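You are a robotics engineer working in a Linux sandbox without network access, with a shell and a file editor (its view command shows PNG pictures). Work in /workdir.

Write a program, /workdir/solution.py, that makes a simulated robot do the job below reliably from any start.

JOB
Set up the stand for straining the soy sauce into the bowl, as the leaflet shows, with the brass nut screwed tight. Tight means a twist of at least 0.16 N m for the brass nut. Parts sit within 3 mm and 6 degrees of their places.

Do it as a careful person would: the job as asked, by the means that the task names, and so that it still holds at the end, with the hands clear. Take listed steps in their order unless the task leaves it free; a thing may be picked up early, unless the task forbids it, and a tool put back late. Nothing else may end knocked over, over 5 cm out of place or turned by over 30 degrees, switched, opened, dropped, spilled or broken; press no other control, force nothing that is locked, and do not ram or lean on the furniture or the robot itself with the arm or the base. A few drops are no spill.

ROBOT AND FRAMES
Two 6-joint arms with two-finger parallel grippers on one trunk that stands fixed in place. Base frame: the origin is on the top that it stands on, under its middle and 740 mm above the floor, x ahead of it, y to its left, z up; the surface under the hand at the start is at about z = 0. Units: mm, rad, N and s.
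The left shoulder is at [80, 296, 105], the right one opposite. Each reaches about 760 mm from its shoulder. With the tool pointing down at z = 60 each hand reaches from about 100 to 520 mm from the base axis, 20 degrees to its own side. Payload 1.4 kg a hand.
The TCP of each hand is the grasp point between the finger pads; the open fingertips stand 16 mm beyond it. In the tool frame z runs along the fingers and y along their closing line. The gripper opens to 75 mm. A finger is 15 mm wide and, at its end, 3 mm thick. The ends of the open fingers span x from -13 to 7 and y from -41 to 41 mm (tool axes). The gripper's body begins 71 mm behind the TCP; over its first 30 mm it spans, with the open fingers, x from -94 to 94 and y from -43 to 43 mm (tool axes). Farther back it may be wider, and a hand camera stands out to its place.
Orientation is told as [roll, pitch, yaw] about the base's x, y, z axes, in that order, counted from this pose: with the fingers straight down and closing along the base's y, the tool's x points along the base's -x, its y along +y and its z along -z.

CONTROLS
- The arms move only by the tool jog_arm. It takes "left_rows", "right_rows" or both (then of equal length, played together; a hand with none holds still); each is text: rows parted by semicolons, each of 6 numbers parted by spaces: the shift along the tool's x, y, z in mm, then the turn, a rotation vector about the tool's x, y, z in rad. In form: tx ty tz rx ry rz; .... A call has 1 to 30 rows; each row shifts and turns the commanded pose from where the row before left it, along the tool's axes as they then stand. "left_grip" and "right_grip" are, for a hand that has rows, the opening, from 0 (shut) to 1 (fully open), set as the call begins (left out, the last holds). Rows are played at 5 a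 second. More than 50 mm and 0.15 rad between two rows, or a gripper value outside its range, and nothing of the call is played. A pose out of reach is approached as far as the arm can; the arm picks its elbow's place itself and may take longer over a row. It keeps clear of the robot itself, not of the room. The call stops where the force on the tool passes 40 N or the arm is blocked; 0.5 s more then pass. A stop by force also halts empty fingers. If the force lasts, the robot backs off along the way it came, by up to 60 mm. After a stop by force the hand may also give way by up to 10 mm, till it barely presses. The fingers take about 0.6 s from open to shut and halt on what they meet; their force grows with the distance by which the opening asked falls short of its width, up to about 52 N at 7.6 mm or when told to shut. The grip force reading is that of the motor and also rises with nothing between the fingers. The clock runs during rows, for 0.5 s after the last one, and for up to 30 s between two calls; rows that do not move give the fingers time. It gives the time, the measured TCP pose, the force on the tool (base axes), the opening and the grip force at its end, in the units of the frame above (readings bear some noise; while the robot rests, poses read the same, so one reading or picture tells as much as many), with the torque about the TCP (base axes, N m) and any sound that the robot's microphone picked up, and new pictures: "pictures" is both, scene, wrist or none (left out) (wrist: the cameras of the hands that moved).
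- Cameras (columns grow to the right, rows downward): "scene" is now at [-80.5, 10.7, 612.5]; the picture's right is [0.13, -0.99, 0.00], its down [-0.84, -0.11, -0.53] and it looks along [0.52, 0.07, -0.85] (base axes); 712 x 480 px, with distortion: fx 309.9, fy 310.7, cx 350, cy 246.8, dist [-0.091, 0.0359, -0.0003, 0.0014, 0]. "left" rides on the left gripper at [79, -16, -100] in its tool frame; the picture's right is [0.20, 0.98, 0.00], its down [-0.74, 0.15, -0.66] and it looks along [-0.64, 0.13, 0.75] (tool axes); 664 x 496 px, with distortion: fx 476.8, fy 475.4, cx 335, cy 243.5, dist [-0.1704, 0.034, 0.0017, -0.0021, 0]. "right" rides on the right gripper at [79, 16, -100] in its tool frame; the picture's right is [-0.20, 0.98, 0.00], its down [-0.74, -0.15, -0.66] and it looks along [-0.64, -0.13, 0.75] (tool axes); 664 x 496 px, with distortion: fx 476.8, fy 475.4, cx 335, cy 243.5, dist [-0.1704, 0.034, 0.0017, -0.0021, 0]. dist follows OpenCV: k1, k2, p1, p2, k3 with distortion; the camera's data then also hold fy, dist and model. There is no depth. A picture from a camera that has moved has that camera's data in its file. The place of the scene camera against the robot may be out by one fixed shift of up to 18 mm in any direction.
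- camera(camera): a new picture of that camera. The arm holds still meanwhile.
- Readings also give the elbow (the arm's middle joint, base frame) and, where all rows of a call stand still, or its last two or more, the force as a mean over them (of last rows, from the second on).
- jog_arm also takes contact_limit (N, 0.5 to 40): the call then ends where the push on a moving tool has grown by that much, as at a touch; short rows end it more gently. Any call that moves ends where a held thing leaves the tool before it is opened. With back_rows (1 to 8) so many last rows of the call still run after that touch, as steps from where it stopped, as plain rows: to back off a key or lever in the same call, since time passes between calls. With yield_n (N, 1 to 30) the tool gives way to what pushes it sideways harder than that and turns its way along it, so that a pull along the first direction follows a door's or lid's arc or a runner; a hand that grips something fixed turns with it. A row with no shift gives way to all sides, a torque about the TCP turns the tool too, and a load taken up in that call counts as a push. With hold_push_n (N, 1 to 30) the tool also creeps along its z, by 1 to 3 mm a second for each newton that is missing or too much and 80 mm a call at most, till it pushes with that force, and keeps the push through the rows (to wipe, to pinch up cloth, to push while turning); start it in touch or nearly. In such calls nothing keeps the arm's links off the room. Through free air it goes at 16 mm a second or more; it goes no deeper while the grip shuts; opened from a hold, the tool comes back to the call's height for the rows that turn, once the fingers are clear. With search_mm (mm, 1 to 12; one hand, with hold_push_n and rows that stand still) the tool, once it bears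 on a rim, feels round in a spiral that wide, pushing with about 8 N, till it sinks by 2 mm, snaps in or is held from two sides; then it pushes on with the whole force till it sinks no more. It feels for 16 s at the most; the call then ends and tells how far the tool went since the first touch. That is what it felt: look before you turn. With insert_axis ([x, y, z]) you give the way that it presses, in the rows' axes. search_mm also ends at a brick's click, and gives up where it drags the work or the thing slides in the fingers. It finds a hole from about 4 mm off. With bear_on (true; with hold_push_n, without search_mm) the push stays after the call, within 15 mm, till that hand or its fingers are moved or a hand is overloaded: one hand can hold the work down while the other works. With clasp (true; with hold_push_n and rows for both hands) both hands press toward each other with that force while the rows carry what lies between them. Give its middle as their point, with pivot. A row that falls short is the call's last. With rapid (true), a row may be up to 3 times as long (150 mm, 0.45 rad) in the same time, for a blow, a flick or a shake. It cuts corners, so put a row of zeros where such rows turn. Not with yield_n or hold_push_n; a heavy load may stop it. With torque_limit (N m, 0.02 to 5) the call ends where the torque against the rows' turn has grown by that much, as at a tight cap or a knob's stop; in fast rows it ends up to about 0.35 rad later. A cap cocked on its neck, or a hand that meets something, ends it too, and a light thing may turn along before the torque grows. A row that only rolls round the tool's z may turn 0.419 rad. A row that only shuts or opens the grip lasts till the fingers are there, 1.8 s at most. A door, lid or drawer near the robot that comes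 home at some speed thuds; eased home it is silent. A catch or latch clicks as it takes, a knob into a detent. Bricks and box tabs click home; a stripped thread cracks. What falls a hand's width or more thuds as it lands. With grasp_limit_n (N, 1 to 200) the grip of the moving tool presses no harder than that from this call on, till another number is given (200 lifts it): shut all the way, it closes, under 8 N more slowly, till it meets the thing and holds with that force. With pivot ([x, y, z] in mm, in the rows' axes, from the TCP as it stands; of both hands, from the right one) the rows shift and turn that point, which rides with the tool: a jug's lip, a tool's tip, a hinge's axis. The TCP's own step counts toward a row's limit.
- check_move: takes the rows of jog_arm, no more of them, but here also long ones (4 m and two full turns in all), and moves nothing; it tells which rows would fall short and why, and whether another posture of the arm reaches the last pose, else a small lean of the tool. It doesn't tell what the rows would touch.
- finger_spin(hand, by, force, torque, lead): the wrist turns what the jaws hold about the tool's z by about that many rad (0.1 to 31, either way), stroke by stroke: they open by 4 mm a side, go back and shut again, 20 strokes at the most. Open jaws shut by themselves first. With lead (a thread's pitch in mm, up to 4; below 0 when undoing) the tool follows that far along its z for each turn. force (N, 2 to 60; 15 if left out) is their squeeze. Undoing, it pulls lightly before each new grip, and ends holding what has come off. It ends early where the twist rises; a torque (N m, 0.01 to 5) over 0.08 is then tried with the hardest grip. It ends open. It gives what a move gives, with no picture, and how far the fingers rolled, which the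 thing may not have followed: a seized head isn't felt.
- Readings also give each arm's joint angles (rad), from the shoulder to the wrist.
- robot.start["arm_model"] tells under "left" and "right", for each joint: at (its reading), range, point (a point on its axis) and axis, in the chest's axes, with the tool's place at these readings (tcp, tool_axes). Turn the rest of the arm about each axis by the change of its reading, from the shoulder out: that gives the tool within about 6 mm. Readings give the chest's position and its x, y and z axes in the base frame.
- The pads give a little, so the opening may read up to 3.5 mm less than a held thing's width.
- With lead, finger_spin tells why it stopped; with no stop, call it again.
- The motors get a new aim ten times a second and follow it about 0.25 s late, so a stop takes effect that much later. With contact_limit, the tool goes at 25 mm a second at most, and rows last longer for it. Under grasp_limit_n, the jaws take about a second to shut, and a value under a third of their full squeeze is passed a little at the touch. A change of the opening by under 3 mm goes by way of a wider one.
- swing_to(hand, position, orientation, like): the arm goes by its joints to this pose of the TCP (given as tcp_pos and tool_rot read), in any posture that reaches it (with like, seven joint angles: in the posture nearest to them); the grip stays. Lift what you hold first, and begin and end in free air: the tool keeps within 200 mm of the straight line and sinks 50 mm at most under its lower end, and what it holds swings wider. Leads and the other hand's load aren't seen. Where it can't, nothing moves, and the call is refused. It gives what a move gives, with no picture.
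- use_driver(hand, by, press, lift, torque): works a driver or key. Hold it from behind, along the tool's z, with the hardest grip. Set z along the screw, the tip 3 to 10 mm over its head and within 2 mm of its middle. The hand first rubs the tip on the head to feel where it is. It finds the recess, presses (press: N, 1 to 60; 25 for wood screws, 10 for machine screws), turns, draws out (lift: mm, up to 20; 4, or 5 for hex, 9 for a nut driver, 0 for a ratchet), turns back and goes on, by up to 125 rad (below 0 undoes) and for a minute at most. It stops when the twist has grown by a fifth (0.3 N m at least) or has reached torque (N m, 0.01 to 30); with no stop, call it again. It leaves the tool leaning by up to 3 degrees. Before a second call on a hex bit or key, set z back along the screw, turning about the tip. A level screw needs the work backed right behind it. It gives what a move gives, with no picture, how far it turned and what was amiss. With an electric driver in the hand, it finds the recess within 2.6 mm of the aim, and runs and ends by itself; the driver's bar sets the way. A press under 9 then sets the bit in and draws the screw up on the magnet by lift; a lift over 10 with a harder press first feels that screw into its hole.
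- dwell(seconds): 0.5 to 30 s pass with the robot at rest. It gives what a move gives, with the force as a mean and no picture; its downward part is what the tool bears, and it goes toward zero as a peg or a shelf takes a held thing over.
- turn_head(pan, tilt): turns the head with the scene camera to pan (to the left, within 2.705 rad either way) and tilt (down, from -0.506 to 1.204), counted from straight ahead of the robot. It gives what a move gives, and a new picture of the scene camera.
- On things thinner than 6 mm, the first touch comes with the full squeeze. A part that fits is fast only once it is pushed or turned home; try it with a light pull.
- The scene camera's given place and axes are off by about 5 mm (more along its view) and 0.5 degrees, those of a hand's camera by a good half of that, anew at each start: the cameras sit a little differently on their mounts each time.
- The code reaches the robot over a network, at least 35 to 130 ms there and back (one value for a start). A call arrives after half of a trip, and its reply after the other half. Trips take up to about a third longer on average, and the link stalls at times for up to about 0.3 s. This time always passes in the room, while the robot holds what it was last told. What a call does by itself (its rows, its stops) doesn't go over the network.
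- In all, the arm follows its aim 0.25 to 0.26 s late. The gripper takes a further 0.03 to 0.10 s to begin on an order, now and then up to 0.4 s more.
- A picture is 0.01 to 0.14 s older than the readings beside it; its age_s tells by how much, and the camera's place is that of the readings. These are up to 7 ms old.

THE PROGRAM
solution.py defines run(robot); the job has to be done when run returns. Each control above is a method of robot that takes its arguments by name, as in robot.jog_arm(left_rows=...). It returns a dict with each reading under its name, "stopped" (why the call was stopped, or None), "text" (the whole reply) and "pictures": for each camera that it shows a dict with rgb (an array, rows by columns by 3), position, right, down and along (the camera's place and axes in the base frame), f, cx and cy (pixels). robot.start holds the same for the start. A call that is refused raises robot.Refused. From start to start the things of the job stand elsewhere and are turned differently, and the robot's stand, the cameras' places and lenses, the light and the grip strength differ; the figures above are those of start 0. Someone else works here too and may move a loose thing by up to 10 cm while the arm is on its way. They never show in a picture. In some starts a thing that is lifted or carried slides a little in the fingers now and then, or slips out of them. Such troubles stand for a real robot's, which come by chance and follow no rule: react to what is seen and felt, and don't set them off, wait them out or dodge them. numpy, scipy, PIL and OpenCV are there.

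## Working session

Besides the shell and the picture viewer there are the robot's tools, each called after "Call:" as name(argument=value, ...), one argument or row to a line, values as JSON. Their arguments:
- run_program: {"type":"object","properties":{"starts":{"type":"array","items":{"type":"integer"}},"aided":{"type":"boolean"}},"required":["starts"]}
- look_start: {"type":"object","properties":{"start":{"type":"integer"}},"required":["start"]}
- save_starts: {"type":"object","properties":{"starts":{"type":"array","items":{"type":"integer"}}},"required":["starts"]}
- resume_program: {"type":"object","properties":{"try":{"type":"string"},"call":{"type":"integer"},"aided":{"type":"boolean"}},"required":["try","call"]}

Start 0 reads:
t: 0.0
left_tcp_pos: [388.0, 221.3, 147.7]
left_tool_rot: [-0.012, -0.009, -0.004]
left_force: [-0.4, -0.4, -0.8]
left_moment: [0.01, -0.05, -0.03]
left_gripper_width: 75.1
left_gripper_force: 0.1
left_joint angles: [0.204, 0.426, 0.0, 1.213, 1.492, 1.56, 0.201]
left_elbow: [186.9, 273.2, 342.3]
right_tcp_pos: [398.1, -294.5, 124.9]
right_tool_rot: [0.01, 0.009, -0.005]
right_force: [0.4, 0.3, -0.9]
right_moment: [0.02, 0.01, 0.0]
right_gripper_width: 75.0
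right_gripper_force: 0.1
right_joint angles: [0.01, 0.442, 0.0, 1.285, 1.422, 1.56, 0.016]
right_elbow: [192.2, -299.1, 344.9]
chest position: [0.1, 0.0, 104.9]
chest axes: [[1.0, 0.0, 0.0], [0.0, 1.0, 0.0], [0.0, 0.0, 1.0]]
head pan, tilt: [0.134, 1.014]
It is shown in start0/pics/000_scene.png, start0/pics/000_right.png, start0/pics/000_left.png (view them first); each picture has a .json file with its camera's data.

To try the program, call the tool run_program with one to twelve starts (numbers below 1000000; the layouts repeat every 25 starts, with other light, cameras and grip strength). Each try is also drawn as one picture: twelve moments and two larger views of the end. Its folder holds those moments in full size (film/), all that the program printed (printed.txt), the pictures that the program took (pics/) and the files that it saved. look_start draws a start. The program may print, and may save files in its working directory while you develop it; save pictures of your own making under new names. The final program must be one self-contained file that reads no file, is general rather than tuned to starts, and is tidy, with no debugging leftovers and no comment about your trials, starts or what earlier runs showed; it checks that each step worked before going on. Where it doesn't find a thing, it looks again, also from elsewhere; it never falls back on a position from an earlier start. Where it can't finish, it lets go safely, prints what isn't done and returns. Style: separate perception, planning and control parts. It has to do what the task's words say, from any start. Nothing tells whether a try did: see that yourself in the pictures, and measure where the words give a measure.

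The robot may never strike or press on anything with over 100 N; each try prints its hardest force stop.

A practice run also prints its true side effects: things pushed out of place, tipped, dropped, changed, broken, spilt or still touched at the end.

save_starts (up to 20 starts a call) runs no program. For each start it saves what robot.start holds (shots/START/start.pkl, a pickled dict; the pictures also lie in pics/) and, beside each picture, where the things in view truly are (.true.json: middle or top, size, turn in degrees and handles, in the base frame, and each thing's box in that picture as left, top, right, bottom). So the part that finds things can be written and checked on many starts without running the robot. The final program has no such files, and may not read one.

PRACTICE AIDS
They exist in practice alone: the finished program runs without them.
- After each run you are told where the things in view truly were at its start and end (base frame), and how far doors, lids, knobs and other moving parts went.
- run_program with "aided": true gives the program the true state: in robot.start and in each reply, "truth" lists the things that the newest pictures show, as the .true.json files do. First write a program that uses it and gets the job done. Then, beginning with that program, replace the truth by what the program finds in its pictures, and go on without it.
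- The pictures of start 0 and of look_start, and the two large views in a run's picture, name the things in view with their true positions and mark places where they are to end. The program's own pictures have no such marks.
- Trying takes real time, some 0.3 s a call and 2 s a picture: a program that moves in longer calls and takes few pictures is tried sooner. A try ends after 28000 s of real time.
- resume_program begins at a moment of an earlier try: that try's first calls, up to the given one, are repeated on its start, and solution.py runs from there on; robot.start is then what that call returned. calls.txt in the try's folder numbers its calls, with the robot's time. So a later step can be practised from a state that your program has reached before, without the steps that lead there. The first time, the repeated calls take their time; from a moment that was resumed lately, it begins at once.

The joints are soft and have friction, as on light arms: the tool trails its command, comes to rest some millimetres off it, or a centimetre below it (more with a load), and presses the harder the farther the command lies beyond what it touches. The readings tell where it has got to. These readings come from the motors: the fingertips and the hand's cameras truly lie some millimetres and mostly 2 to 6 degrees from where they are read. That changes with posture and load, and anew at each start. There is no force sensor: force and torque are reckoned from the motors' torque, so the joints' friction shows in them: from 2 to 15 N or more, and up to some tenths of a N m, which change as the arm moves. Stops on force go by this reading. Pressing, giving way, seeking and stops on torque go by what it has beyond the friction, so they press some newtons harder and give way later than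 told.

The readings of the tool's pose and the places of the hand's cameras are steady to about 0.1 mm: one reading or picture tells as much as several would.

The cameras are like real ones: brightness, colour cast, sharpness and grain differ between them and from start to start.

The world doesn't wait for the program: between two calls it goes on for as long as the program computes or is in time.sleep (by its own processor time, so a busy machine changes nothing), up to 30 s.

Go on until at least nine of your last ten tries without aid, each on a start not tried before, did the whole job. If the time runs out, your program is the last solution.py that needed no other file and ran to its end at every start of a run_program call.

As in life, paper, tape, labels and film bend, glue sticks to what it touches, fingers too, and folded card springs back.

```bash
cd /workdir; ls -laR . | head -50; cat start0/pics/*.json; nproc; python3 -V; pip list 2>/dev/null
```

```text
.:
total 16
drwxr-xr-x  4 agent agent 4096 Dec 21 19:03 .
drwxr-xr-x 22 root  root  4096 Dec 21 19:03 ..
drwxr-xr-x  2 agent agent 4096 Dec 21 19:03 pics
drwxr-xr-x  3 agent agent 4096 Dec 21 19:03 start0

./pics:
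total 8
drwxr-xr-x 2 agent agent 4096 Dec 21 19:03 .
drwxr-xr-x 4 agent agent 4096 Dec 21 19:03 ..

./start0:
total 12
drwxr-xr-x 3 agent agent 4096 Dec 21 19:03 .
drwxr-xr-x 4 agent agent 4096 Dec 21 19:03 ..
drwxr-xr-x 2 agent agent 4096 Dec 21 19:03 pics

./start0/pics:
total 1252
drwxr-xr-x 2 agent agent   4096 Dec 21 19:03 .
drwxr-xr-x 3 agent agent   4096 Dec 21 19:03 ..
-rw-r--r-- 1 agent agent    271 Jan  1  1970 000_left.json
-rw-r--r-- 1 agent agent 399411 Jan  1  1970 000_left.png
-rw-r--r-- 1 agent agent    275 Jan  1  1970 000_right.json
-rw-r--r-- 1 agent agent 390953 Jan  1  1970 000_right.png
-rw-r--r-- 1 agent agent    271 Jan  1  1970 000_scene.json
-rw-r--r-- 1 agent agent 463053 Jan  1  1970 000_scene.png
{"position": [308.7, 206.7, 247.5], "right": [-0.2007, 0.9796, -0.0115], "down": [0.7344, 0.1582, 0.66], "along": [0.6484, 0.124, -0.7512], "f": 476.8, "cx": 335.0, "cy": 243.5, "fy": 475.4, "dist": [-0.1704, 0.034, 0.0017, -0.0021, 0], "model": "radial", "age_s": 0.096}{"position": [319.6, -279.1, 225.8], "right": [0.2072, 0.9783, 0.0092], "down": [0.7444, -0.1639, 0.6473], "along": [0.6347, -0.1273, -0.7622], "f": 476.8, "cx": 335.0, "cy": 243.5, "fy": 475.4, "dist": [-0.1704, 0.034, 0.0017, -0.0021, 0], "model": "radial", "age_s": 0.102}{"position": [-80.5, 10.7, 612.5], "right": [0.1338, -0.991, 0.0], "down": [-0.8414, -0.1136, -0.5283], "along": [0.5235, 0.0707, -0.8491], "f": 309.9, "cx": 350.0, "cy": 246.8, "fy": 310.7, "dist": [-0.091, 0.0359, -0.0003, 0.0014, 0], "model": "radial", "age_s": 0.105}2
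Python 3.13.15
```

View /workdir/start0/pics/000_scene.png

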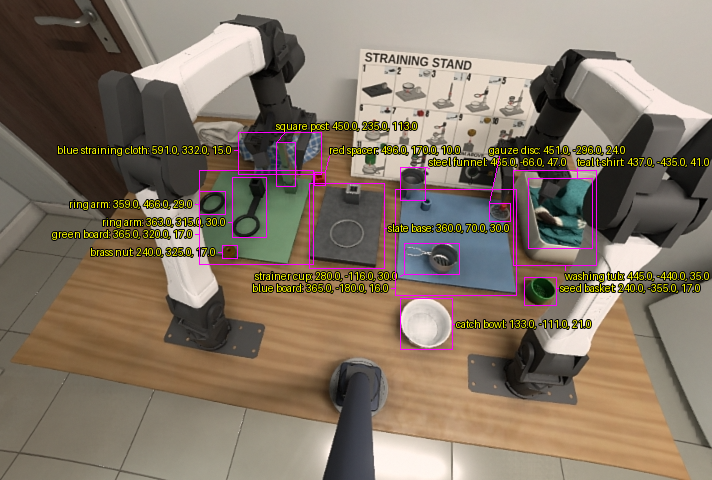

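View /workdir/start0/pics/000_right.png

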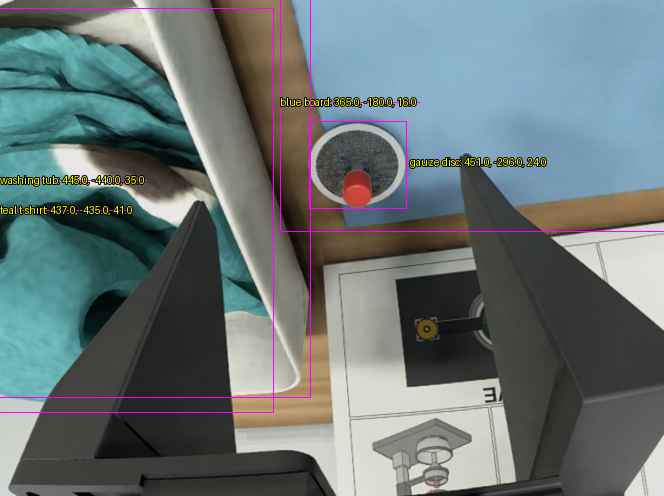

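View /workdir/start0/pics/000_left.png

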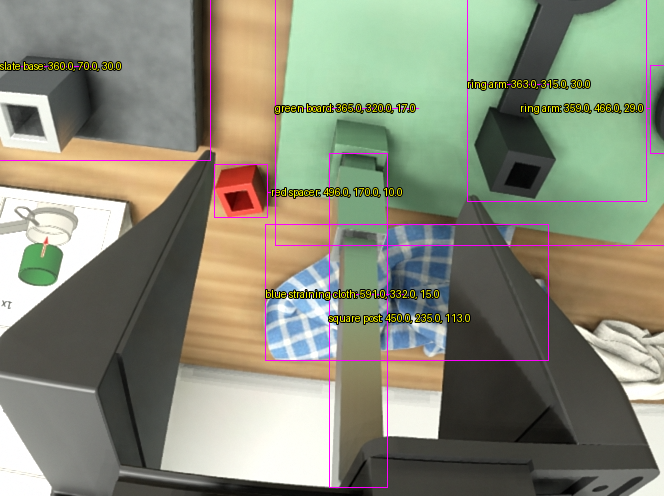

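Call:
save_starts(
  starts=[0,1,2,3,4,5,6,7,8,9,10,11,12],
)

```text
shots/0: start.pkl, pics/000_scene.true.json, pics/000_right.true.json, pics/000_left.true.json
shots/1: start.pkl, pics/000_scene.true.json, pics/000_right.true.json, pics/000_left.true.json
shots/2: start.pkl, pics/000_scene.true.json, pics/000_right.true.json, pics/000_left.true.json
shots/3: start.pkl, pics/000_scene.true.json, pics/000_right.true.json, pics/000_left.true.json
shots/4: start.pkl, pics/000_scene.true.json, pics/000_right.true.json, pics/000_left.true.json
shots/5: start.pkl, pics/000_scene.true.json, pics/000_right.true.json, pics/000_left.true.json
shots/6: start.pkl, pics/000_scene.true.json, pics/000_right.true.json, pics/000_left.true.json
shots/7: start.pkl, pics/000_scene.true.json, pics/000_right.true.json, pics/000_left.true.json
shots/8: start.pkl, pics/000_scene.true.json, pics/000_right.true.json, pics/000_left.true.json
shots/9: start.pkl, pics/000_scene.true.json, pics/000_right.true.json, pics/000_left.true.json
shots/10: start.pkl, pics/000_scene.true.json, pics/000_right.true.json, pics/000_left.true.json
shots/11: start.pkl, pics/000_scene.true.json, pics/000_right.true.json, pics/000_left.true.json
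shots/12: start.pkl, pics/000_scene.true.json, pics/000_right.true.json, pics/000_left.true.json
```

Call:
look_start(
  start=1,
)

```text
t: 0.0
left_tcp_pos: [305.9, 294.5, 127.0]
left_tool_rot: [-0.014, 0.002, 0.004]
left_force: [0.4, -0.6, -0.8]
left_moment: [-0.01, -0.04, 0.02]
left_gripper_width: 75.0
left_gripper_force: 0.1
left_joint angles: [0.01, 0.068, 0.0, 1.747, 1.326, 1.557, 0.016]
left_elbow: [97.9, 298.1, 368.5]
right_tcp_pos: [398.6, -296.0, 124.1]
right_tool_rot: [0.01, 0.011, 0.018]
right_force: [-0.1, -0.1, -0.5]
right_moment: [0.0, -0.01, -0.02]
right_gripper_width: 74.9
right_gripper_force: 0.0
right_joint angles: [0.009, 0.447, 0.0, 1.283, 1.424, 1.56, -0.009]
right_elbow: [194.7, -300.3, 348.0]
chest position: [-0.1, 0.1, 105.0]
chest axes: [[1.0, 0.0, 0.0], [0.0, 1.0, 0.0], [0.0, 0.0, 1.0]]
head pan, tilt: [0.166, 0.922]
pictures: runs/002_start1/pics/000_scene.png, runs/002_start1/pics/000_right.png, runs/002_start1/pics/000_left.png
```

```bash
cd /workdir; for f in shots/0/pics/*.true.json; do echo $f; python3 -c "
import json,sys
d=json.load(open('$f'))
print(type(d))
for x in (d if isinstance(d,list) else d.items()): print(x)
"; done; python3 -c "
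import pickle
d=pickle.load(open('shots/0/start.pkl','rb'))
for k,v in d.items():
    if k=='pictures':
        for c,p in v.items(): print(c,{a:(b if a!='rgb' else b.shape) for a,b in p.items()})
    else: print(k,repr(v))
"
```

```text
shots/0/pics/000_left.true.json
<class 'dict'>
('time_s', 0.0)
('things', [{'name': 'catch bowl', 'centre': [133.0, -111.0, 21.0], 'size': [96.0, 95.0, 42.0], 'yaw': -105.0, 'tilt': 0, 'foot_top_z': [0.0, 42.0]}, {'name': 'square post', 'centre': [450.0, 235.0, 113.0], 'size': [22.0, 22.0, 210.0], 'yaw': -90.0, 'tilt': 0, 'foot_top_z': [8.0, 218.0], 'box': [329, 153, 387, 487]}, {'name': 'ring arm', 'centre': [359.0, 466.0, 29.0], 'size': [66.0, 151.0, 44.0], 'yaw': 22.0, 'tilt': 5, 'foot_top_z': [0.0, 58.0], 'box': [650, 65, 685, 153]}, {'name': 'steel funnel', 'centre': [465.0, -66.0, 47.0], 'size': [58.0, 58.0, 78.0], 'yaw': 143.0, 'tilt': 0, 'foot_top_z': [8.0, 86.0]}, {'name': 'gauze disc', 'centre': [451.0, -296.0, 24.0], 'size': [50.0, 50.0, 31.0], 'yaw': 18.0, 'tilt': 0, 'foot_top_z': [8.0, 39.0]}, {'name': 'red spacer', 'centre': [496.0, 170.0, 10.0], 'size': [24.0, 24.0, 20.0], 'yaw': -70.0, 'tilt': 0, 'foot_top_z': [0.0, 20.0], 'box': [214, 164, 267, 217]}, {'name': 'ring arm', 'centre': [363.0, 315.0, 30.0], 'size': [66.0, 151.0, 44.0], 'yaw': -90.0, 'tilt': 0, 'foot_top_z': [8.0, 52.0], 'box': [467, -28, 646, 201]}, {'name': 'strainer cup', 'centre': [280.0, -116.0, 30.0], 'size': [115.0, 58.0, 45.0], 'yaw': 90.0, 'tilt': 0, 'foot_top_z': [8.0, 53.0]}, {'name': 'seed basket', 'centre': [240.0, -355.0, 17.0], 'size': [50.0, 50.0, 34.0], 'yaw': -18.0, 'tilt': 0, 'foot_top_z': [0.0, 34.0]}, {'name': 'brass nut', 'centre': [240.0, 325.0, 17.0], 'size': [30.0, 30.0, 17.0], 'yaw': 39.0, 'tilt': 0, 'foot_top_z': [8.0, 25.0]}, {'name':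 'teal t-shirt', 'centre': [437.0, -435.0, 41.0], 'corners': [[346.0, -431.0, 11.0], [364.0, -531.0, 21.0], [551.0, -416.0, 10.0], [519.0, -353.0, 19.0]], 'top_z': 133.0}, {'name': 'blue board', 'centre': [365.0, -180.0, 16.0], 'size': [260.0, 260.0, 32.0], 'yaw': -90.0, 'tilt': 0, 'foot_top_z': [0.0, 32.0]}, {'name': 'green board', 'centre': [365.0, 320.0, 17.0], 'size': [260.0, 260.0, 34.0], 'yaw': -90.0, 'tilt': 0, 'foot_top_z': [0.0, 34.0], 'box': [275, -32, 687, 245]}, {'name': 'washing tub', 'centre': [445.0, -440.0, 35.0], 'size': [240.0, 190.0, 70.0], 'yaw': 0.0, 'tilt': 0, 'foot_top_z': [0.0, 70.0]}, {'name': 'slate base', 'centre': [360.0, 70.0, 30.0], 'size': [150.0, 210.0, 59.0], 'yaw': -90.0, 'tilt': 0, 'foot_top_z': [0.0, 59.0], 'box': [-19, -29, 210, 160]}, {'name': 'blue straining cloth', 'centre': [591.0, 332.0, 15.0], 'corners': [[500.0, 358.0, 1.0], [595.0, 197.0, 7.0], [679.0, 207.0, 14.0], [647.0, 407.0, 5.0]], 'top_z': 56.0, 'box': [265, 224, 548, 360]}])
shots/0/pics/000_right.true.json
<class 'dict'>
('time_s', 0.0)
('things', [{'name': 'catch bowl', 'centre': [133.0, -111.0, 21.0], 'size': [96.0, 95.0, 42.0], 'yaw': -105.0, 'tilt': 0, 'foot_top_z': [0.0, 42.0]}, {'name': 'square post', 'centre': [450.0, 235.0, 113.0], 'size': [22.0, 22.0, 210.0], 'yaw': -90.0, 'tilt': 0, 'foot_top_z': [8.0, 218.0]}, {'name': 'ring arm', 'centre': [359.0, 466.0, 29.0], 'size': [66.0, 151.0, 44.0], 'yaw': 22.0, 'tilt': 5, 'foot_top_z': [0.0, 58.0]}, {'name': 'steel funnel', 'centre': [465.0, -66.0, 47.0], 'size': [58.0, 58.0, 78.0], 'yaw': 143.0, 'tilt': 0, 'foot_top_z': [8.0, 86.0]}, {'name': 'gauze disc', 'centre': [451.0, -296.0, 24.0], 'size': [50.0, 50.0, 31.0], 'yaw': 18.0, 'tilt': 0, 'foot_top_z': [8.0, 39.0], 'box': [309, 121, 406, 208]}, {'name': 'red spacer',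 'centre': [496.0, 170.0, 10.0], 'size': [24.0, 24.0, 20.0], 'yaw': -70.0, 'tilt': 0, 'foot_top_z': [0.0, 20.0]}, {'name': 'ring arm', 'centre': [363.0, 315.0, 30.0], 'size': [66.0, 151.0, 44.0], 'yaw': -90.0, 'tilt': 0, 'foot_top_z': [8.0, 52.0]}, {'name': 'strainer cup', 'centre': [280.0, -116.0, 30.0], 'size': [115.0, 58.0, 45.0], 'yaw': 90.0, 'tilt': 0, 'foot_top_z': [8.0, 53.0]}, {'name': 'seed basket', 'centre': [240.0, -355.0, 17.0], 'size': [50.0, 50.0, 34.0], 'yaw': -18.0, 'tilt': 0, 'foot_top_z': [0.0, 34.0]}, {'name': 'brass nut', 'centre': [240.0, 325.0, 17.0], 'size': [30.0, 30.0, 17.0], 'yaw': 39.0, 'tilt': 0, 'foot_top_z': [8.0, 25.0]}, {'name': 'teal t-shirt', 'centre': [437.0, -435.0, 41.0], 'corners': [[346.0, -431.0, 11.0], [364.0, -531.0, 21.0], [551.0, -416.0, 10.0], [519.0, -353.0, 19.0]], 'top_z': 133.0, 'box': [-16, 8, 273, 412]}, {'name': 'blue board', 'centre': [365.0, -180.0, 16.0], 'size': [260.0, 260.0, 32.0], 'yaw': -90.0, 'tilt': 0, 'foot_top_z': [0.0, 32.0], 'box': [280, -32, 687, 231]}, {'name': 'green board', 'centre': [365.0, 320.0, 17.0], 'size': [260.0, 260.0, 34.0], 'yaw': -90.0, 'tilt': 0, 'foot_top_z': [0.0, 34.0]}, {'name': 'washing tub', 'centre': [445.0, -440.0, 35.0], 'size': [240.0, 190.0, 70.0], 'yaw': 0.0, 'tilt': 0, 'foot_top_z': [0.0, 70.0], 'box': [-17, -32, 310, 397]}, {'name': 'slate base', 'centre': [360.0, 70.0, 30.0], 'size': [150.0, 210.0, 59.0], 'yaw': -90.0, 'tilt': 0, 'foot_top_z': [0.0, 59.0]}, {'name': 'blue straining cloth', 'centre': [591.0, 332.0, 15.0], 'corners': [[500.0, 358.0, 1.0], [595.0, 197.0, 7.0], [679.0, 207.0, 14.0], [647.0, 407.0, 5.0]], 'top_z': 56.0}])
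shots/0/pics/000_scene.true.json
<class 'dict'>
('time_s', 0.0)
('things', [{'name': 'catch bowl', 'centre': [133.0, -111.0, 21.0], 'size': [96.0, 95.0, 42.0], 'yaw': -105.0, 'tilt': 0, 'foot_top_z': [0.0, 42.0], 'box': [400, 298, 452, 349]}, {'name': 'square post', 'centre': [450.0, 235.0, 113.0], 'size': [22.0, 22.0, 210.0], 'yaw': -90.0, 'tilt': 0, 'foot_top_z': [8.0, 218.0], 'box': [276, 142, 295, 186]}, {'name': 'ring arm', 'centre': [359.0, 466.0, 29.0], 'size': [66.0, 151.0, 44.0], 'yaw': 22.0, 'tilt': 5, 'foot_top_z': [0.0, 58.0], 'box': [199, 191, 225, 214]}, {'name': 'steel funnel', 'centre': [465.0, -66.0, 47.0], 'size': [58.0, 58.0, 78.0], 'yaw': 143.0, 'tilt': 0, 'foot_top_z': [8.0, 86.0], 'box': [400, 167, 425, 200]}, {'name': 'gauze disc', 'centre': [451.0, -296.0, 24.0], 'size': [50.0, 50.0, 31.0], 'yaw': 18.0, 'tilt': 0, 'foot_top_z': [8.0, 39.0], 'box': [489, 203, 510, 221]}, {'name': 'red spacer', 'centre': [496.0, 170.0, 10.0], 'size': [24.0, 24.0, 20.0], 'yaw': -70.0, 'tilt': 0, 'foot_top_z': [0.0, 20.0], 'box': [314, 172, 325, 185]}, {'name': 'ring arm', 'centre': [363.0, 315.0, 30.0], 'size': [66.0, 151.0, 44.0], 'yaw': -90.0, 'tilt': 0, 'foot_top_z': [8.0, 52.0], 'box': [232, 177, 266, 237]}, {'name': 'strainer cup', 'centre': [280.0, -116.0, 30.0], 'size': [115.0, 58.0, 45.0], 'yaw': 90.0, 'tilt': 0, 'foot_top_z': [8.0, 53.0], 'box': [404, 243, 459, 274]}, {'name': 'seed basket', 'centre': [240.0, -355.0, 17.0], 'size': [50.0, 50.0, 34.0], 'yaw': -18.0, 'tilt': 0, 'foot_top_z': [0.0, 34.0], 'box': [524, 277, 556, 305]}, {'name': 'brass nut', 'centre': [240.0, 325.0, 17.0], 'size': [30.0, 30.0, 17.0], 'yaw': 39.0, 'tilt': 0, 'foot_top_z': [8.0, 25.0], 'box': [222, 245, 237, 258]}, {'name': 'teal t-shirt', 'centre': [437.0, -435.0, 41.0], 'corners':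 [[346.0, -431.0, 11.0], [364.0, -531.0, 21.0], [551.0, -416.0, 10.0], [519.0, -353.0, 19.0]], 'top_z': 133.0, 'box': [528, 178, 592, 248]}, {'name': 'blue board', 'centre': [365.0, -180.0, 16.0], 'size': [260.0, 260.0, 32.0], 'yaw': -90.0, 'tilt': 0, 'foot_top_z': [0.0, 32.0], 'box': [395, 189, 516, 295]}, {'name': 'green board', 'centre': [365.0, 320.0, 17.0], 'size': [260.0, 260.0, 34.0], 'yaw': -90.0, 'tilt': 0, 'foot_top_z': [0.0, 34.0], 'box': [199, 170, 313, 264]}, {'name': 'washing tub', 'centre': [445.0, -440.0, 35.0], 'size': [240.0, 190.0, 70.0], 'yaw': 0.0, 'tilt': 0, 'foot_top_z': [0.0, 70.0], 'box': [513, 170, 596, 265]}, {'name': 'slate base', 'centre': [360.0, 70.0, 30.0], 'size': [150.0, 210.0, 59.0], 'yaw': -90.0, 'tilt': 0, 'foot_top_z': [0.0, 59.0], 'box': [309, 183, 384, 268]}, {'name': 'blue straining cloth', 'centre': [591.0, 332.0, 15.0], 'corners': [[500.0, 358.0, 1.0], [595.0, 197.0, 7.0], [679.0, 207.0, 14.0], [647.0, 407.0, 5.0]], 'top_z': 56.0, 'box': [238, 132, 321, 174]}])
stopped None
text 't: 0.0\nleft_tcp_pos: [388.0, 221.3, 147.7]\nleft_tool_rot: [-0.012, -0.009, -0.004]\nleft_force: [-0.4, -0.4, -0.8]\nleft_moment: [0.01, -0.05, -0.03]\nleft_gripper_width: 75.1\nleft_gripper_force: 0.1\nleft_joint angles: [0.204, 0.426, 0.0, 1.213, 1.492, 1.56, 0.201]\nleft_elbow: [186.9, 273.2, 342.3]\nright_tcp_pos: [398.1, -294.5, 124.9]\nright_tool_rot: [0.01, 0.009, -0.005]\nright_force: [0.4, 0.3, -0.9]\nright_moment: [0.02, 0.01, 0.0]\nright_gripper_width: 75.0\nright_gripper_force: 0.1\nright_joint angles: [0.01, 0.442, 0.0, 1.285, 1.422, 1.56, 0.016]\nright_elbow: [192.2, -299.1, 344.9]\nchest position: [0.1, 0.0, 104.9]\nchest axes: [[1.0, 0.0, 0.0], [0.0, 1.0, 0.0], [0.0, 0.0, 1.0]]\nhead pan, tilt: [0.134, 1.014]'
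t 0.0
left_tcp_pos [388.0, 221.3, 147.7]
left_tool_rot [-0.012, -0.009, -0.004]
left_force [-0.4, -0.4, -0.8]
left_moment [0.01, -0.05, -0.03]
left_gripper_width 75.1
left_gripper_force 0.1
left_joint angles [0.204, 0.426, 0.0, 1.213, 1.492, 1.56, 0.201]
left_elbow [186.9, 273.2, 342.3]
right_tcp_pos [398.1, -294.5, 124.9]
right_tool_rot [0.01, 0.009, -0.005]
right_force [0.4, 0.3, -0.9]
right_moment [0.02, 0.01, 0.0]
right_gripper_width 75.0
right_gripper_force 0.1
right_joint angles [0.01, 0.442, 0.0, 1.285, 1.422, 1.56, 0.016]
right_elbow [192.2, -299.1, 344.9]
chest position [0.1, 0.0, 104.9]
chest axes [[1.0, 0.0, 0.0], [0.0, 1.0, 0.0], [0.0, 0.0, 1.0]]
head pan, tilt [0.134, 1.014]
scene {'position': array([-80.5,  10.7, 612.5]), 'right': array([ 0.1338, -0.991 ,  0.    ]), 'down': array([-0.8414, -0.1136, -0.5283]), 'along': array([ 0.5235,  0.0707, -0.8491]), 'f': 309.9, 'cx': 350.0, 'cy': 246.8, 'fy': 310.7, 'dist': array([-0.091 ,  0.0359, -0.0003,  0.0014,  0.    ]), 'model': 'radial', 'age_s': 0.105, 'rgb': (480, 712, 3)}
right {'position': array([ 319.6, -279.1,  225.8]), 'right': array([0.2072, 0.9783, 0.0092]), 'down': array([ 0.7444, -0.1639,  0.6473]), 'along': array([ 0.6347, -0.1273, -0.7622]), 'f': 476.8, 'cx': 335.0, 'cy': 243.5, 'fy': 475.4, 'dist': array([-0.1704,  0.034 ,  0.0017, -0.0021,  0.    ]), 'model': 'radial', 'age_s': 0.102, 'rgb': (496, 664, 3)}
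left {'position': array([308.7, 206.7, 247.5]), 'right': array([-0.2007,  0.9796, -0.0115]), 'down': array([0.7344, 0.1582, 0.66  ]), 'along': array([ 0.6484,  0.124 , -0.7512]), 'f': 476.8, 'cx': 335.0, 'cy': 243.5, 'fy': 475.4, 'dist': array([-0.1704,  0.034 ,  0.0017, -0.0021,  0.    ]), 'model': 'radial', 'age_s': 0.096, 'rgb': (496, 664, 3)}
arm_model {'left': {'at': [0.2042, 0.42586, 0.0, 1.21388, 1.49138, 1.56085, 0.20071], 'range': [[-2.58309, 3.01942], [-1.53589, 2.05949], [0.0, 0.0], [0.03491, 3.05433], [-1.53589, 1.53589], [0.03491, 3.10669], [-2.05949, 2.05949]], 'point': [[60.0, 300.0, -40.9], [79.6, 295.9, 0.0], [79.6, 295.9, 0.0], [186.4, 273.8, 240.5], [429.8, 223.4, 283.4], [469.2, 215.2, 209.8], [430.8, 222.8, 174.1]], 'axis': [[0.0, 0.0, -1.0], [0.2028, 0.9792, 0.0], [0.0, 0.0, 0.0], [0.2028, 0.9792, 0.0], [0.2028, 0.9792, 0.0], [0.9792, -0.2028, 0.0104], [-0.0082, 0.0119, 0.9999]], 'slides': [False, False, False, False, False, False, False], 'tcp': [387.9, 221.4, 42.8], 'tool_axes': [[-1.0, 0.0035, -0.0082], [0.0036, 0.9999, -0.0119], [0.0082, -0.0119, -0.9999]]}, 'right': {'at': [0.00977, 0.44139, 0.0, 1.28526, 1.42314, 1.56067, 0.01501], 'range': [[-2.58309, 3.01942], [-1.53589, 2.05949], [0.0, 0.0], [0.03491, 3.05433], [-1.53589, 1.53589], [0.03491, 3.10669], [-2.05949, 2.05949]], 'point': [[60.0, -300.0, -40.9], [80.0, -299.8, 0.0], [80.0, -299.8, 0.0], [192.8, -298.7, 238.7], [444.1, -296.2, 260.0], [483.0, -295.9, 185.6], [443.2, -295.9, 150.7]], 'axis': [[0.0, 0.0, 1.0], [-0.0097, 1.0, 0.0], [0.0, 0.0, 0.0], [-0.0097, 1.0, 0.0], [-0.0097, 1.0, 0.0], [-0.9999, -0.0097, 0.0083], [-0.0084, 0.01, -0.9999]], 'slides': [False, False, False, False, False, False, False], 'tcp': [398.1, -294.4, 20.0], 'tool_axes': [[-1.0, 0.0053, 0.0084], [0.0053, 0.9999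, 0.0099], [-0.0084, 0.01, -0.9999]]}}
```

View /workdir/runs/002_start1/pics/000_scene.png

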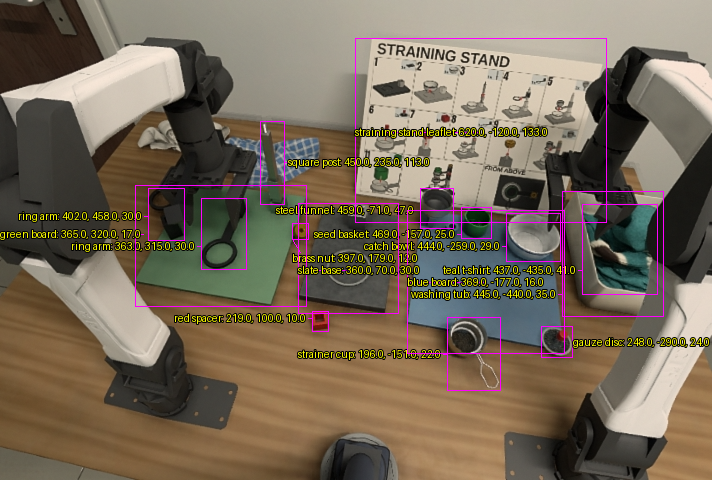

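```bash
cd /workdir; mkdir -p dev view; cat > dev/mont.py <<'E'
import sys,cv2,numpy as np
def mont(files,out,cols=2,scale=1.0):
    ims=[cv2.imread(f) if isinstance(f,str) else f for f in files]
    ims=[cv2.resize(i,None,fx=scale,fy=scale,interpolation=cv2.INTER_AREA if scale<1 else cv2.INTER_CUBIC) for i in ims]
    h=max(i.shape[0] for i in ims); w=max(i.shape[1] for i in ims)
    rows=(len(ims)+cols-1)//cols
    M=np.zeros((rows*h,cols*w,3),np.uint8)
    for k,i in enumerate(ims):
        M[k//cols*h:k//cols*h+i.shape[0],k%cols*w:k%cols*w+i.shape[1]]=i
    cv2.imwrite(out,M)
if __name__=='__main__':
    mont(sys.argv[4:],sys.argv[1],int(sys.argv[2]),float(sys.argv[3]))
E
python3 dev/mont.py view/a.png 2 1 shots/{2,3,4,5,6,7}/pics/000_scene.png
python3 - <<'E'
import json,pickle
for s in range(13):
    d=json.load(open(f'shots/{s}/pics/000_scene.true.json'))
    st=pickle.load(open(f'shots/{s}/start.pkl','rb'))
    print('---',s,st['left_tcp_pos'],st['right_tcp_pos'],st['head pan, tilt'],st['pictures']['scene']['position'],st['pictures']['scene']['f'],st['pictures']['left']['f'])
    print('; '.join(f"{t['name']} {[int(v) for v in t['centre']]} y{t.get('yaw')} t{t.get('tilt')}" for t in sorted(d['things'],key=lambda t:t['name'])))
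E
```

```text
--- 0 [388.0, 221.3, 147.7] [398.1, -294.5, 124.9] [0.134, 1.014] [-80.5  10.7 612.5] 309.9 476.8
blue board [365, -180, 16] y-90.0 t0; blue straining cloth [591, 332, 15] yNone tNone; brass nut [240, 325, 17] y39.0 t0; catch bowl [133, -111, 21] y-105.0 t0; gauze disc [451, -296, 24] y18.0 t0; green board [365, 320, 17] y-90.0 t0; red spacer [496, 170, 10] y-70.0 t0; ring arm [359, 466, 29] y22.0 t5; ring arm [363, 315, 30] y-90.0 t0; seed basket [240, -355, 17] y-18.0 t0; slate base [360, 70, 30] y-90.0 t0; square post [450, 235, 113] y-90.0 t0; steel funnel [465, -66, 47] y143.0 t0; strainer cup [280, -116, 30] y90.0 t0; teal t-shirt [437, -435, 41] yNone tNone; washing tub [445, -440, 35] y0.0 t0
--- 1 [305.9, 294.5, 127.0] [398.6, -296.0, 124.1] [0.166, 0.922] [-73.7  14.4 620.4] 401.4 476.8
blue board [369, -177, 16] y-92.0 t0; brass nut [397, 179, 12] y39.0 t37; catch bowl [444, -259, 29] y75.0 t0; gauze disc [248, -290, 24] y37.0 t0; green board [365, 320, 17] y-90.0 t0; red spacer [219, 100, 10] y-72.0 t0; ring arm [402, 458, 30] y128.0 t0; ring arm [363, 315, 30] y-90.0 t0; seed basket [469, -157, 25] y-88.0 t0; slate base [360, 70, 30] y-90.0 t0; square post [450, 235, 113] y-90.0 t0; steel funnel [459, -71, 47] y-145.0 t0; strainer cup [196, -151, 22] y-148.0 t12; straining stand leaflet [620, -120, 133] y-90.0 t0; teal t-shirt [437, -435, 41] yNone tNone; washing tub [445, -440, 35] y0.0 t0
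--- 2 [305.9, 294.4, 145.5] [398.1, -293.9, 124.7] [0.098, 0.958] [-75.8   8.3 617.1] 364.1 476.8
blue board [365, -180, 16] y-90.0 t0; brass nut [206, 85, 9] y40.0 t0; catch bowl [438, -262, 29] y14.0 t0; gauze disc [364, -84, 24] y24.0 t0; green board [346, 328, 17] y-88.0 t0; red spacer [228, 166, 12] y89.0 t90; ring arm [348, 432, 30] y-82.0 t0; ring arm [343, 323, 30] y-88.0 t0; seed basket [315, -288, 25] y-55.0 t0; slate base [360, 70, 30] y-90.0 t0; square post [434, 246, 113] y-88.0 t0; steel funnel [458, -57, 47] y-14.0 t0; strainer cup [194, -178, 22] y-144.0 t13; straining stand leaflet [618, -104, 133] y-88.0 t0; teal t-shirt [437, -435, 41] yNone tNone; washing tub [445, -440, 35] y0.0 t0
--- 3 [397.3, 293.7, 118.0] [398.2, -293.6, 125.2] [0.03, 0.965] [-76.    2.5 616.5] 293.9 476.8
blue board [365, -280, 16] y-90.0 t0; blue straining cloth [591, 232, 15] yNone tNone; brass nut [369, 101, 17] y-119.0 t0; catch bowl [426, -319, 29] y39.0 t0; gauze disc [159, -139, 16] y32.0 t0; green board [350, 218, 17] y-86.0 t0; red spacer [215, -15, 10] y13.0 t0; ring arm [378, 360, 29] y103.0 t10; ring arm [348, 213, 30] y-86.0 t0; seed basket [221, -403, 22] y-164.0 t14; square post [441, 139, 113] y-86.0 t0; steel funnel [454, -182, 47] y-175.0 t0; strainer cup [303, -243, 30] y-103.0 t0; straining stand leaflet [620, -220, 133] y-90.0 t0; teal t-shirt [437, -535, 41] yNone tNone; washing tub [445, -540, 35] y0.0 t0
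--- 4 [397.7, 294.2, 106.2] [398.0, -295.0, 124.7] [0.026, 1.018] [-80.1   2.1 612.2] 339.7 476.8
blue board [374, -291, 16] y-89.0 t0; blue straining cloth [591, 232, 15] yNone tNone; brass nut [240, 105, 17] y-32.0 t0; catch bowl [393, -350, 29] y90.0 t0; gauze disc [191, 26, 16] y-47.0 t0; green board [365, 220, 17] y-90.0 t0; red spacer [447, 80, 15] y-80.0 t32; ring arm [318, 362, 30] y145.0 t0; ring arm [363, 215, 30] y-90.0 t0; seed basket [162, -241, 17] y-54.0 t0; square post [450, 135, 113] y-90.0 t0; steel funnel [186, -87, 39] y-157.0 t0; strainer cup [373, -208, 30] y179.0 t0; straining stand leaflet [624, -217, 133] y-89.0 t0; teal t-shirt [437, -535, 41] yNone tNone; washing tub [445, -540, 35] y0.0 t0
--- 5 [397.1, 293.9, 131.7] [396.7, -294.6, 126.1] [0.665, 0.874] [-88.5  56.  624.6] 299.8 476.8
blue board [365, 20, 16] y-90.0 t0; brass nut [333, 397, 13] y-64.0 t43; catch bowl [420, -35, 29] y-90.0 t0; gauze disc [294, -81, 24] y147.0 t0; green board [326, 534, 17] y-84.0 t0; red spacer [515, 334, 10] y59.0 t0; ring arm [343, 682, 28] y114.0 t8; ring arm [324, 529, 30] y-84.0 t0; seed basket [174, -89, 17] y74.0 t0; slate base [360, 270, 30] y-90.0 t0; square post [420, 459, 113] y-84.0 t0; steel funnel [363, 75, 47] y-16.0 t0; strainer cup [201, 124, 19] y164.0 t20; straining stand leaflet [620, 80, 133] y-90.0 t0; teal t-shirt [437, -235, 41] yNone tNone; washing tub [445, -240, 35] y0.0 t0
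--- 6 [396.9, 294.9, 116.6] [397.7, -294.8, 124.8] [-0.147, 1.026] [-81.7 -11.5 611.5] 377.3 476.8
blue board [365, -380, 16] y-90.0 t0; blue straining cloth [591, 132, 15] yNone tNone; brass nut [478, 304, 9] y-136.0 t0; catch bowl [420, -435, 29] y-90.0 t0; gauze disc [324, -332, 24] y74.0 t0; green board [365, 120, 17] y-90.0 t0; red spacer [319, 14, 18] y149.0 t0; ring arm [295, 228, 30] y-69.0 t0; ring arm [201, 45, 27] y-34.0 t5; seed basket [316, -410, 25] y5.0 t0; slate base [360, -130, 30] y-90.0 t0; square post [450, 35, 113] y-90.0 t0; steel funnel [140, -433, 39] y177.0 t0; strainer cup [176, -247, 22] y71.0 t0; straining stand leaflet [620, -320, 133] y-90.0 t0; white muslin [631, 327, 17] yNone tNone
--- 7 [305.3, 294.6, 127.4] [398.3, -295.5, 125.4] [0.038, 0.979] [-77.1   3.1 615.3] 299.8 476.8
blue board [365, -180, 16] y-90.0 t0; brass nut [259, 183, 13] y13.0 t45; catch bowl [384, -162, 29] y-109.0 t0; gauze disc [197, 78, 16] y66.0 t0; green board [365, 320, 17] y-90.0 t0; red spacer [185, 168, 10] y108.0 t0; ring arm [376, 560, 22] y122.0 t0; ring arm [371, 336, 30] y1.0 t0; seed basket [225, -225, 23] y83.0 t16; slate base [360, 70, 30] y-90.0 t0; square post [450, 235, 113] y-90.0 t0; steel funnel [263, -347, 20] y120.0 t71; strainer cup [144, -96, 22] y-115.0 t0; straining stand leaflet [621, -114, 133] y-90.0 t0; teal t-shirt [437, -435, 41] yNone tNone; washing tub [445, -440, 35] y0.0 t0
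--- 8 [398.2, 294.0, 117.8] [398.8, -294.3, 124.8] [-0.368, 1.042] [-87.3 -28.1 610.3] 361.8 476.8
blue board [365, -430, 16] y-90.0 t0; blue straining cloth [591, 82, 15] yNone tNone; brass nut [398, 1, 17] y-75.0 t0; catch bowl [420, -485, 29] y-90.0 t0; gauze disc [351, -328, 24] y98.0 t0; green board [365, 70, 17] y-90.0 t0; red spacer [192, 1, 10] y7.0 t0; ring arm [295, 186, 30] y-122.0 t0; ring arm [363, 65, 30] y-90.0 t0; seed basket [246, -595, 17] y-58.0 t0; slate base [360, -180, 30] y-90.0 t0; square post [450, -15, 113] y-90.0 t0; steel funnel [447, -333, 47] y135.0 t0; strainer cup [220, -465, 30] y-137.0 t0; straining stand leaflet [610, -364, 133] y-89.0 t0; white muslin [631, 277, 17] yNone tNone
--- 9 [397.7, 294.4, 116.6] [398.0, -294.2, 124.6] [0.04, 0.99] [-77.9   3.3 614.5] 315.6 476.8
blue board [365, -280, 16] y-90.0 t0; blue straining cloth [591, 232, 15] yNone tNone; brass nut [198, 92, 9] y79.0 t0; catch bowl [437, -299, 29] y-104.0 t0; gauze disc [160, -257, 16] y-3.0 t0; green board [365, 220, 17] y-90.0 t0; red spacer [250, 138, 18] y-93.0 t0; ring arm [365, 330, 30] y-74.0 t0; ring arm [363, 215, 30] y-90.0 t0; seed basket [236, -403, 25] y27.0 t0; square post [450, 135, 113] y-90.0 t0; steel funnel [374, -169, 47] y-157.0 t0; strainer cup [206, -153, 22] y2.0 t0; straining stand leaflet [622, -215, 133] y-89.0 t0; teal t-shirt [437, -535, 41] yNone tNone; washing tub [445, -540, 35] y0.0 t0
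--- 10 [397.5, 294.2, 117.2] [397.5, -294.0, 125.1] [0.002, 0.808] [-6.480e+01  2.000e-01  6.306e+02] 317.1 476.8
blue board [365, -280, 16] y-90.0 t0; blue straining cloth [591, 232, 15] yNone tNone; brass nut [192, -135, 9] y-19.0 t0; catch bowl [388, -326, 29] y19.0 t0; gauze disc [365, -184, 24] y-96.0 t0; green board [333, 244, 17] y-92.0 t0; red spacer [546, 64, 10] y-130.0 t0; ring arm [366, 375, 30] y-168.0 t0; ring arm [330, 239, 30] y-92.0 t0; seed basket [265, -174, 25] y140.0 t0; square post [415, 156, 113] y-92.0 t0; steel funnel [440, -210, 47] y-90.0 t0; strainer cup [205, -348, 22] y95.0 t0; straining stand leaflet [620, -220, 133] y-90.0 t0; teal t-shirt [437, -535, 41] yNone tNone; washing tub [445, -540, 35] y0.0 t0
--- 11 [397.9, 293.9, 116.6] [397.7, -294.3, 124.5] [-0.208, 0.993] [-79.8 -16.8 614.2] 348.6 476.8
blue board [365, -430, 16] y-90.0 t0; blue straining cloth [591, 82, 15] yNone tNone; brass nut [179, -115, 9] y-173.0 t0; catch bowl [426, -521, 29] y171.0 t0; gauze disc [186, -222, 16] y-135.0 t0; green board [351, 69, 17] y-90.0 t0; red spacer [525, -94, 10] y-68.0 t0; ring arm [323, 265, 22] y-125.0 t0; ring arm [217, 83, 30] y-115.0 t0; seed basket [243, -558, 25] y-114.0 t0; slate base [360, -180, 30] y-90.0 t0; square post [437, -15, 113] y-90.0 t0; steel funnel [432, -328, 47] y14.0 t0; strainer cup [245, -354, 34] y-19.0 t14; straining stand leaflet [620, -370, 133] y-90.0 t0; white muslin [631, 277, 17] yNone tNone
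--- 12 [396.3, 293.6, 123.0] [397.0, -294.0, 125.2] [-0.201, 0.984] [-79.1 -16.4 615. ] 312.2 476.8
blue board [365, -280, 16] y-90.0 t0; blue straining cloth [591, 232, 15] yNone tNone; brass nut [346, 317, 17] y4.0 t0; catch bowl [399, -358, 29] y-4.0 t0; green board [365, 220, 17] y-90.0 t0; red spacer [372, 72, 13] y24.0 t20; ring arm [189, 169, 22] y-2.0 t0; ring arm [363, 215, 30] y-90.0 t0; seed basket [475, -260, 25] y-57.0 t0; slate base [360, -30, 30] y-90.0 t0; square post [450, 135, 113] y-90.0 t0; steel funnel [455, -160, 47] y138.0 t0; strainer cup [182, -264, 22] y-19.0 t0; straining stand leaflet [620, -220, 133] y-90.0 t0; teal t-shirt [437, -535, 41] yNone tNone; washing tub [445, -540, 35] y0.0 t0
```

View /workdir/view/a.png

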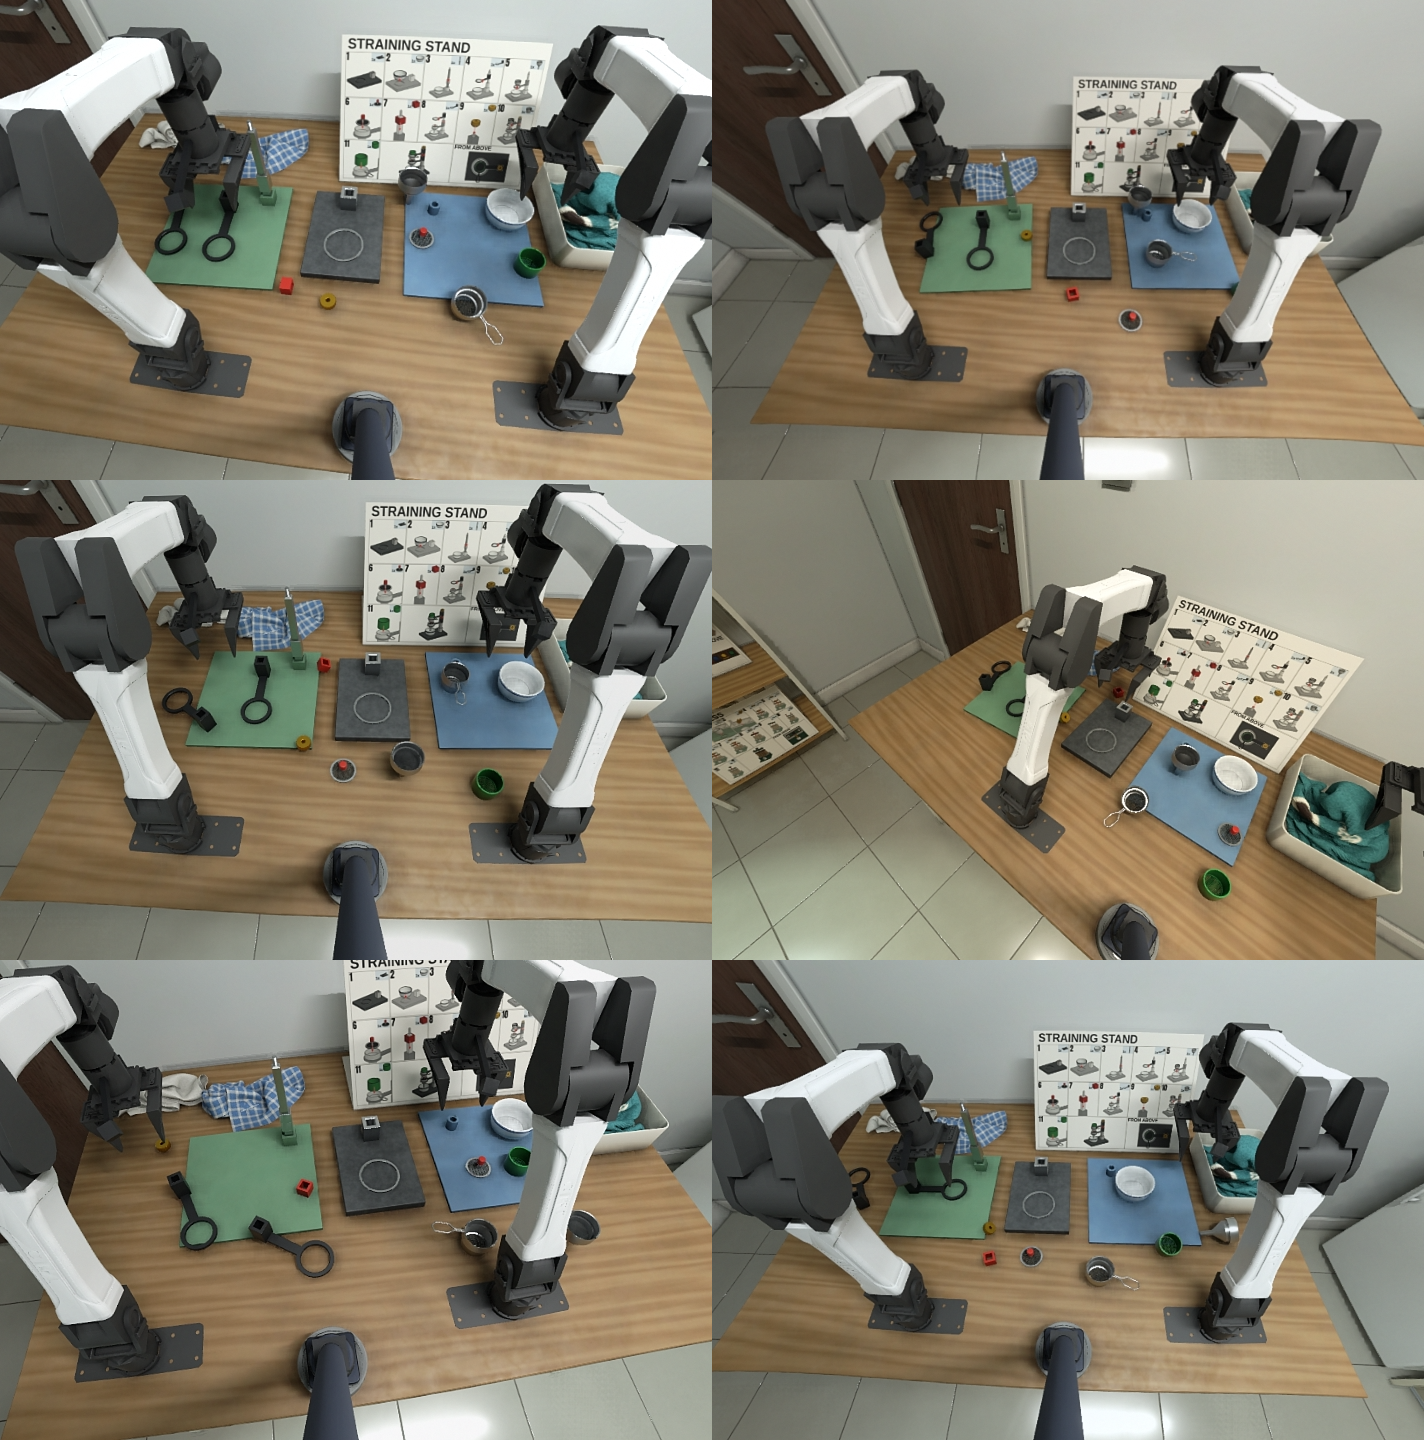

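Call:
save_starts(
  starts=[13,14,15,16,17,18,19,20,21,22,23,24],
)

```text
shots/13: start.pkl, pics/000_scene.true.json, pics/000_right.true.json, pics/000_left.true.json
shots/14: start.pkl, pics/000_scene.true.json, pics/000_right.true.json, pics/000_left.true.json
shots/15: start.pkl, pics/000_scene.true.json, pics/000_right.true.json, pics/000_left.true.json
shots/16: start.pkl, pics/000_scene.true.json, pics/000_right.true.json, pics/000_left.true.json
start 17: the simulator could not run this start; take another
shots/18: start.pkl, pics/000_scene.true.json, pics/000_right.true.json, pics/000_left.true.json
shots/19: start.pkl, pics/000_scene.true.json, pics/000_right.true.json, pics/000_left.true.json
shots/20: start.pkl, pics/000_scene.true.json, pics/000_right.true.json, pics/000_left.true.json
shots/21: start.pkl, pics/000_scene.true.json, pics/000_right.true.json, pics/000_left.true.json
shots/22: start.pkl, pics/000_scene.true.json, pics/000_right.true.json, pics/000_left.true.json
shots/23: start.pkl, pics/000_scene.true.json, pics/000_right.true.json, pics/000_left.true.json
shots/24: start.pkl, pics/000_scene.true.json, pics/000_right.true.json, pics/000_left.true.json
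```

```bash
cd /workdir; python3 - <<'E'
import json,pickle
names=['slate base','square post','ring arm','red spacer','brass nut','catch bowl','steel funnel','gauze disc','strainer cup','seed basket']
D={s:json.load(open(f'shots/{s}/pics/000_scene.true.json'))['things'] for s in range(25)}
for n in names:
    print('==',n)
    print(' | '.join(f"{s}:"+' & '.join(f"{int(t['centre'][0])},{int(t['centre'][1])},{int(t['centre'][2])} y{int(t['yaw'])}"+(f" T{t['tilt']}" if t['tilt'] else '') for t in D[s] if t['name']==n) for s in range(25)))
print(set(t['name'] for s in D for t in D[s]))
E
python3 dev/mont.py view/a.png 3 0.9 shots/{8,9,10,11,12,13,14,15,16}/pics/000_scene.png;python3 dev/mont.py view/b.png 3 0.9 shots/{17,18,19,20,21,22,23,24}/pics/000_scene.png
```

```text
Traceback (most recent call last):
  File "<stdin>", line 3, in <module>
FileNotFoundError: [Errno 2] No such file or directory: 'shots/17/pics/000_scene.true.json'
[ WARN:0@0.010] global loadsave.cpp:275 findDecoder imread_('shots/17/pics/000_scene.png'): can't open/read file: check file path/integrity
Traceback (most recent call last):
  File "/workdir/dev/mont.py", line 12, in <module>
    mont(sys.argv[4:],sys.argv[1],int(sys.argv[2]),float(sys.argv[3]))
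    ~~~~^^^^^^^^^^^^^^^^^^^^^^^^^^^^^^^^^^^^^^^^^^^^^^^^^^^^^^^^^^^^^^
  File "/workdir/dev/mont.py", line 4, in mont
    ims=[cv2.resize(i,None,fx=scale,fy=scale,interpolation=cv2.INTER_AREA if scale<1 else cv2.INTER_CUBIC) for i in ims]
         ~~~~~~~~~~^^^^^^^^^^^^^^^^^^^^^^^^^^^^^^^^^^^^^^^^^^^^^^^^^^^^^^^^^^^^^^^^^^^^^^^^^^^^^^^^^^^^^^^
cv2.error: OpenCV(4.12.0) /io/opencv/modules/imgproc/src/resize.cpp:4208: error: (-215:Assertion failed) !ssize.empty() in function 'resize'
```

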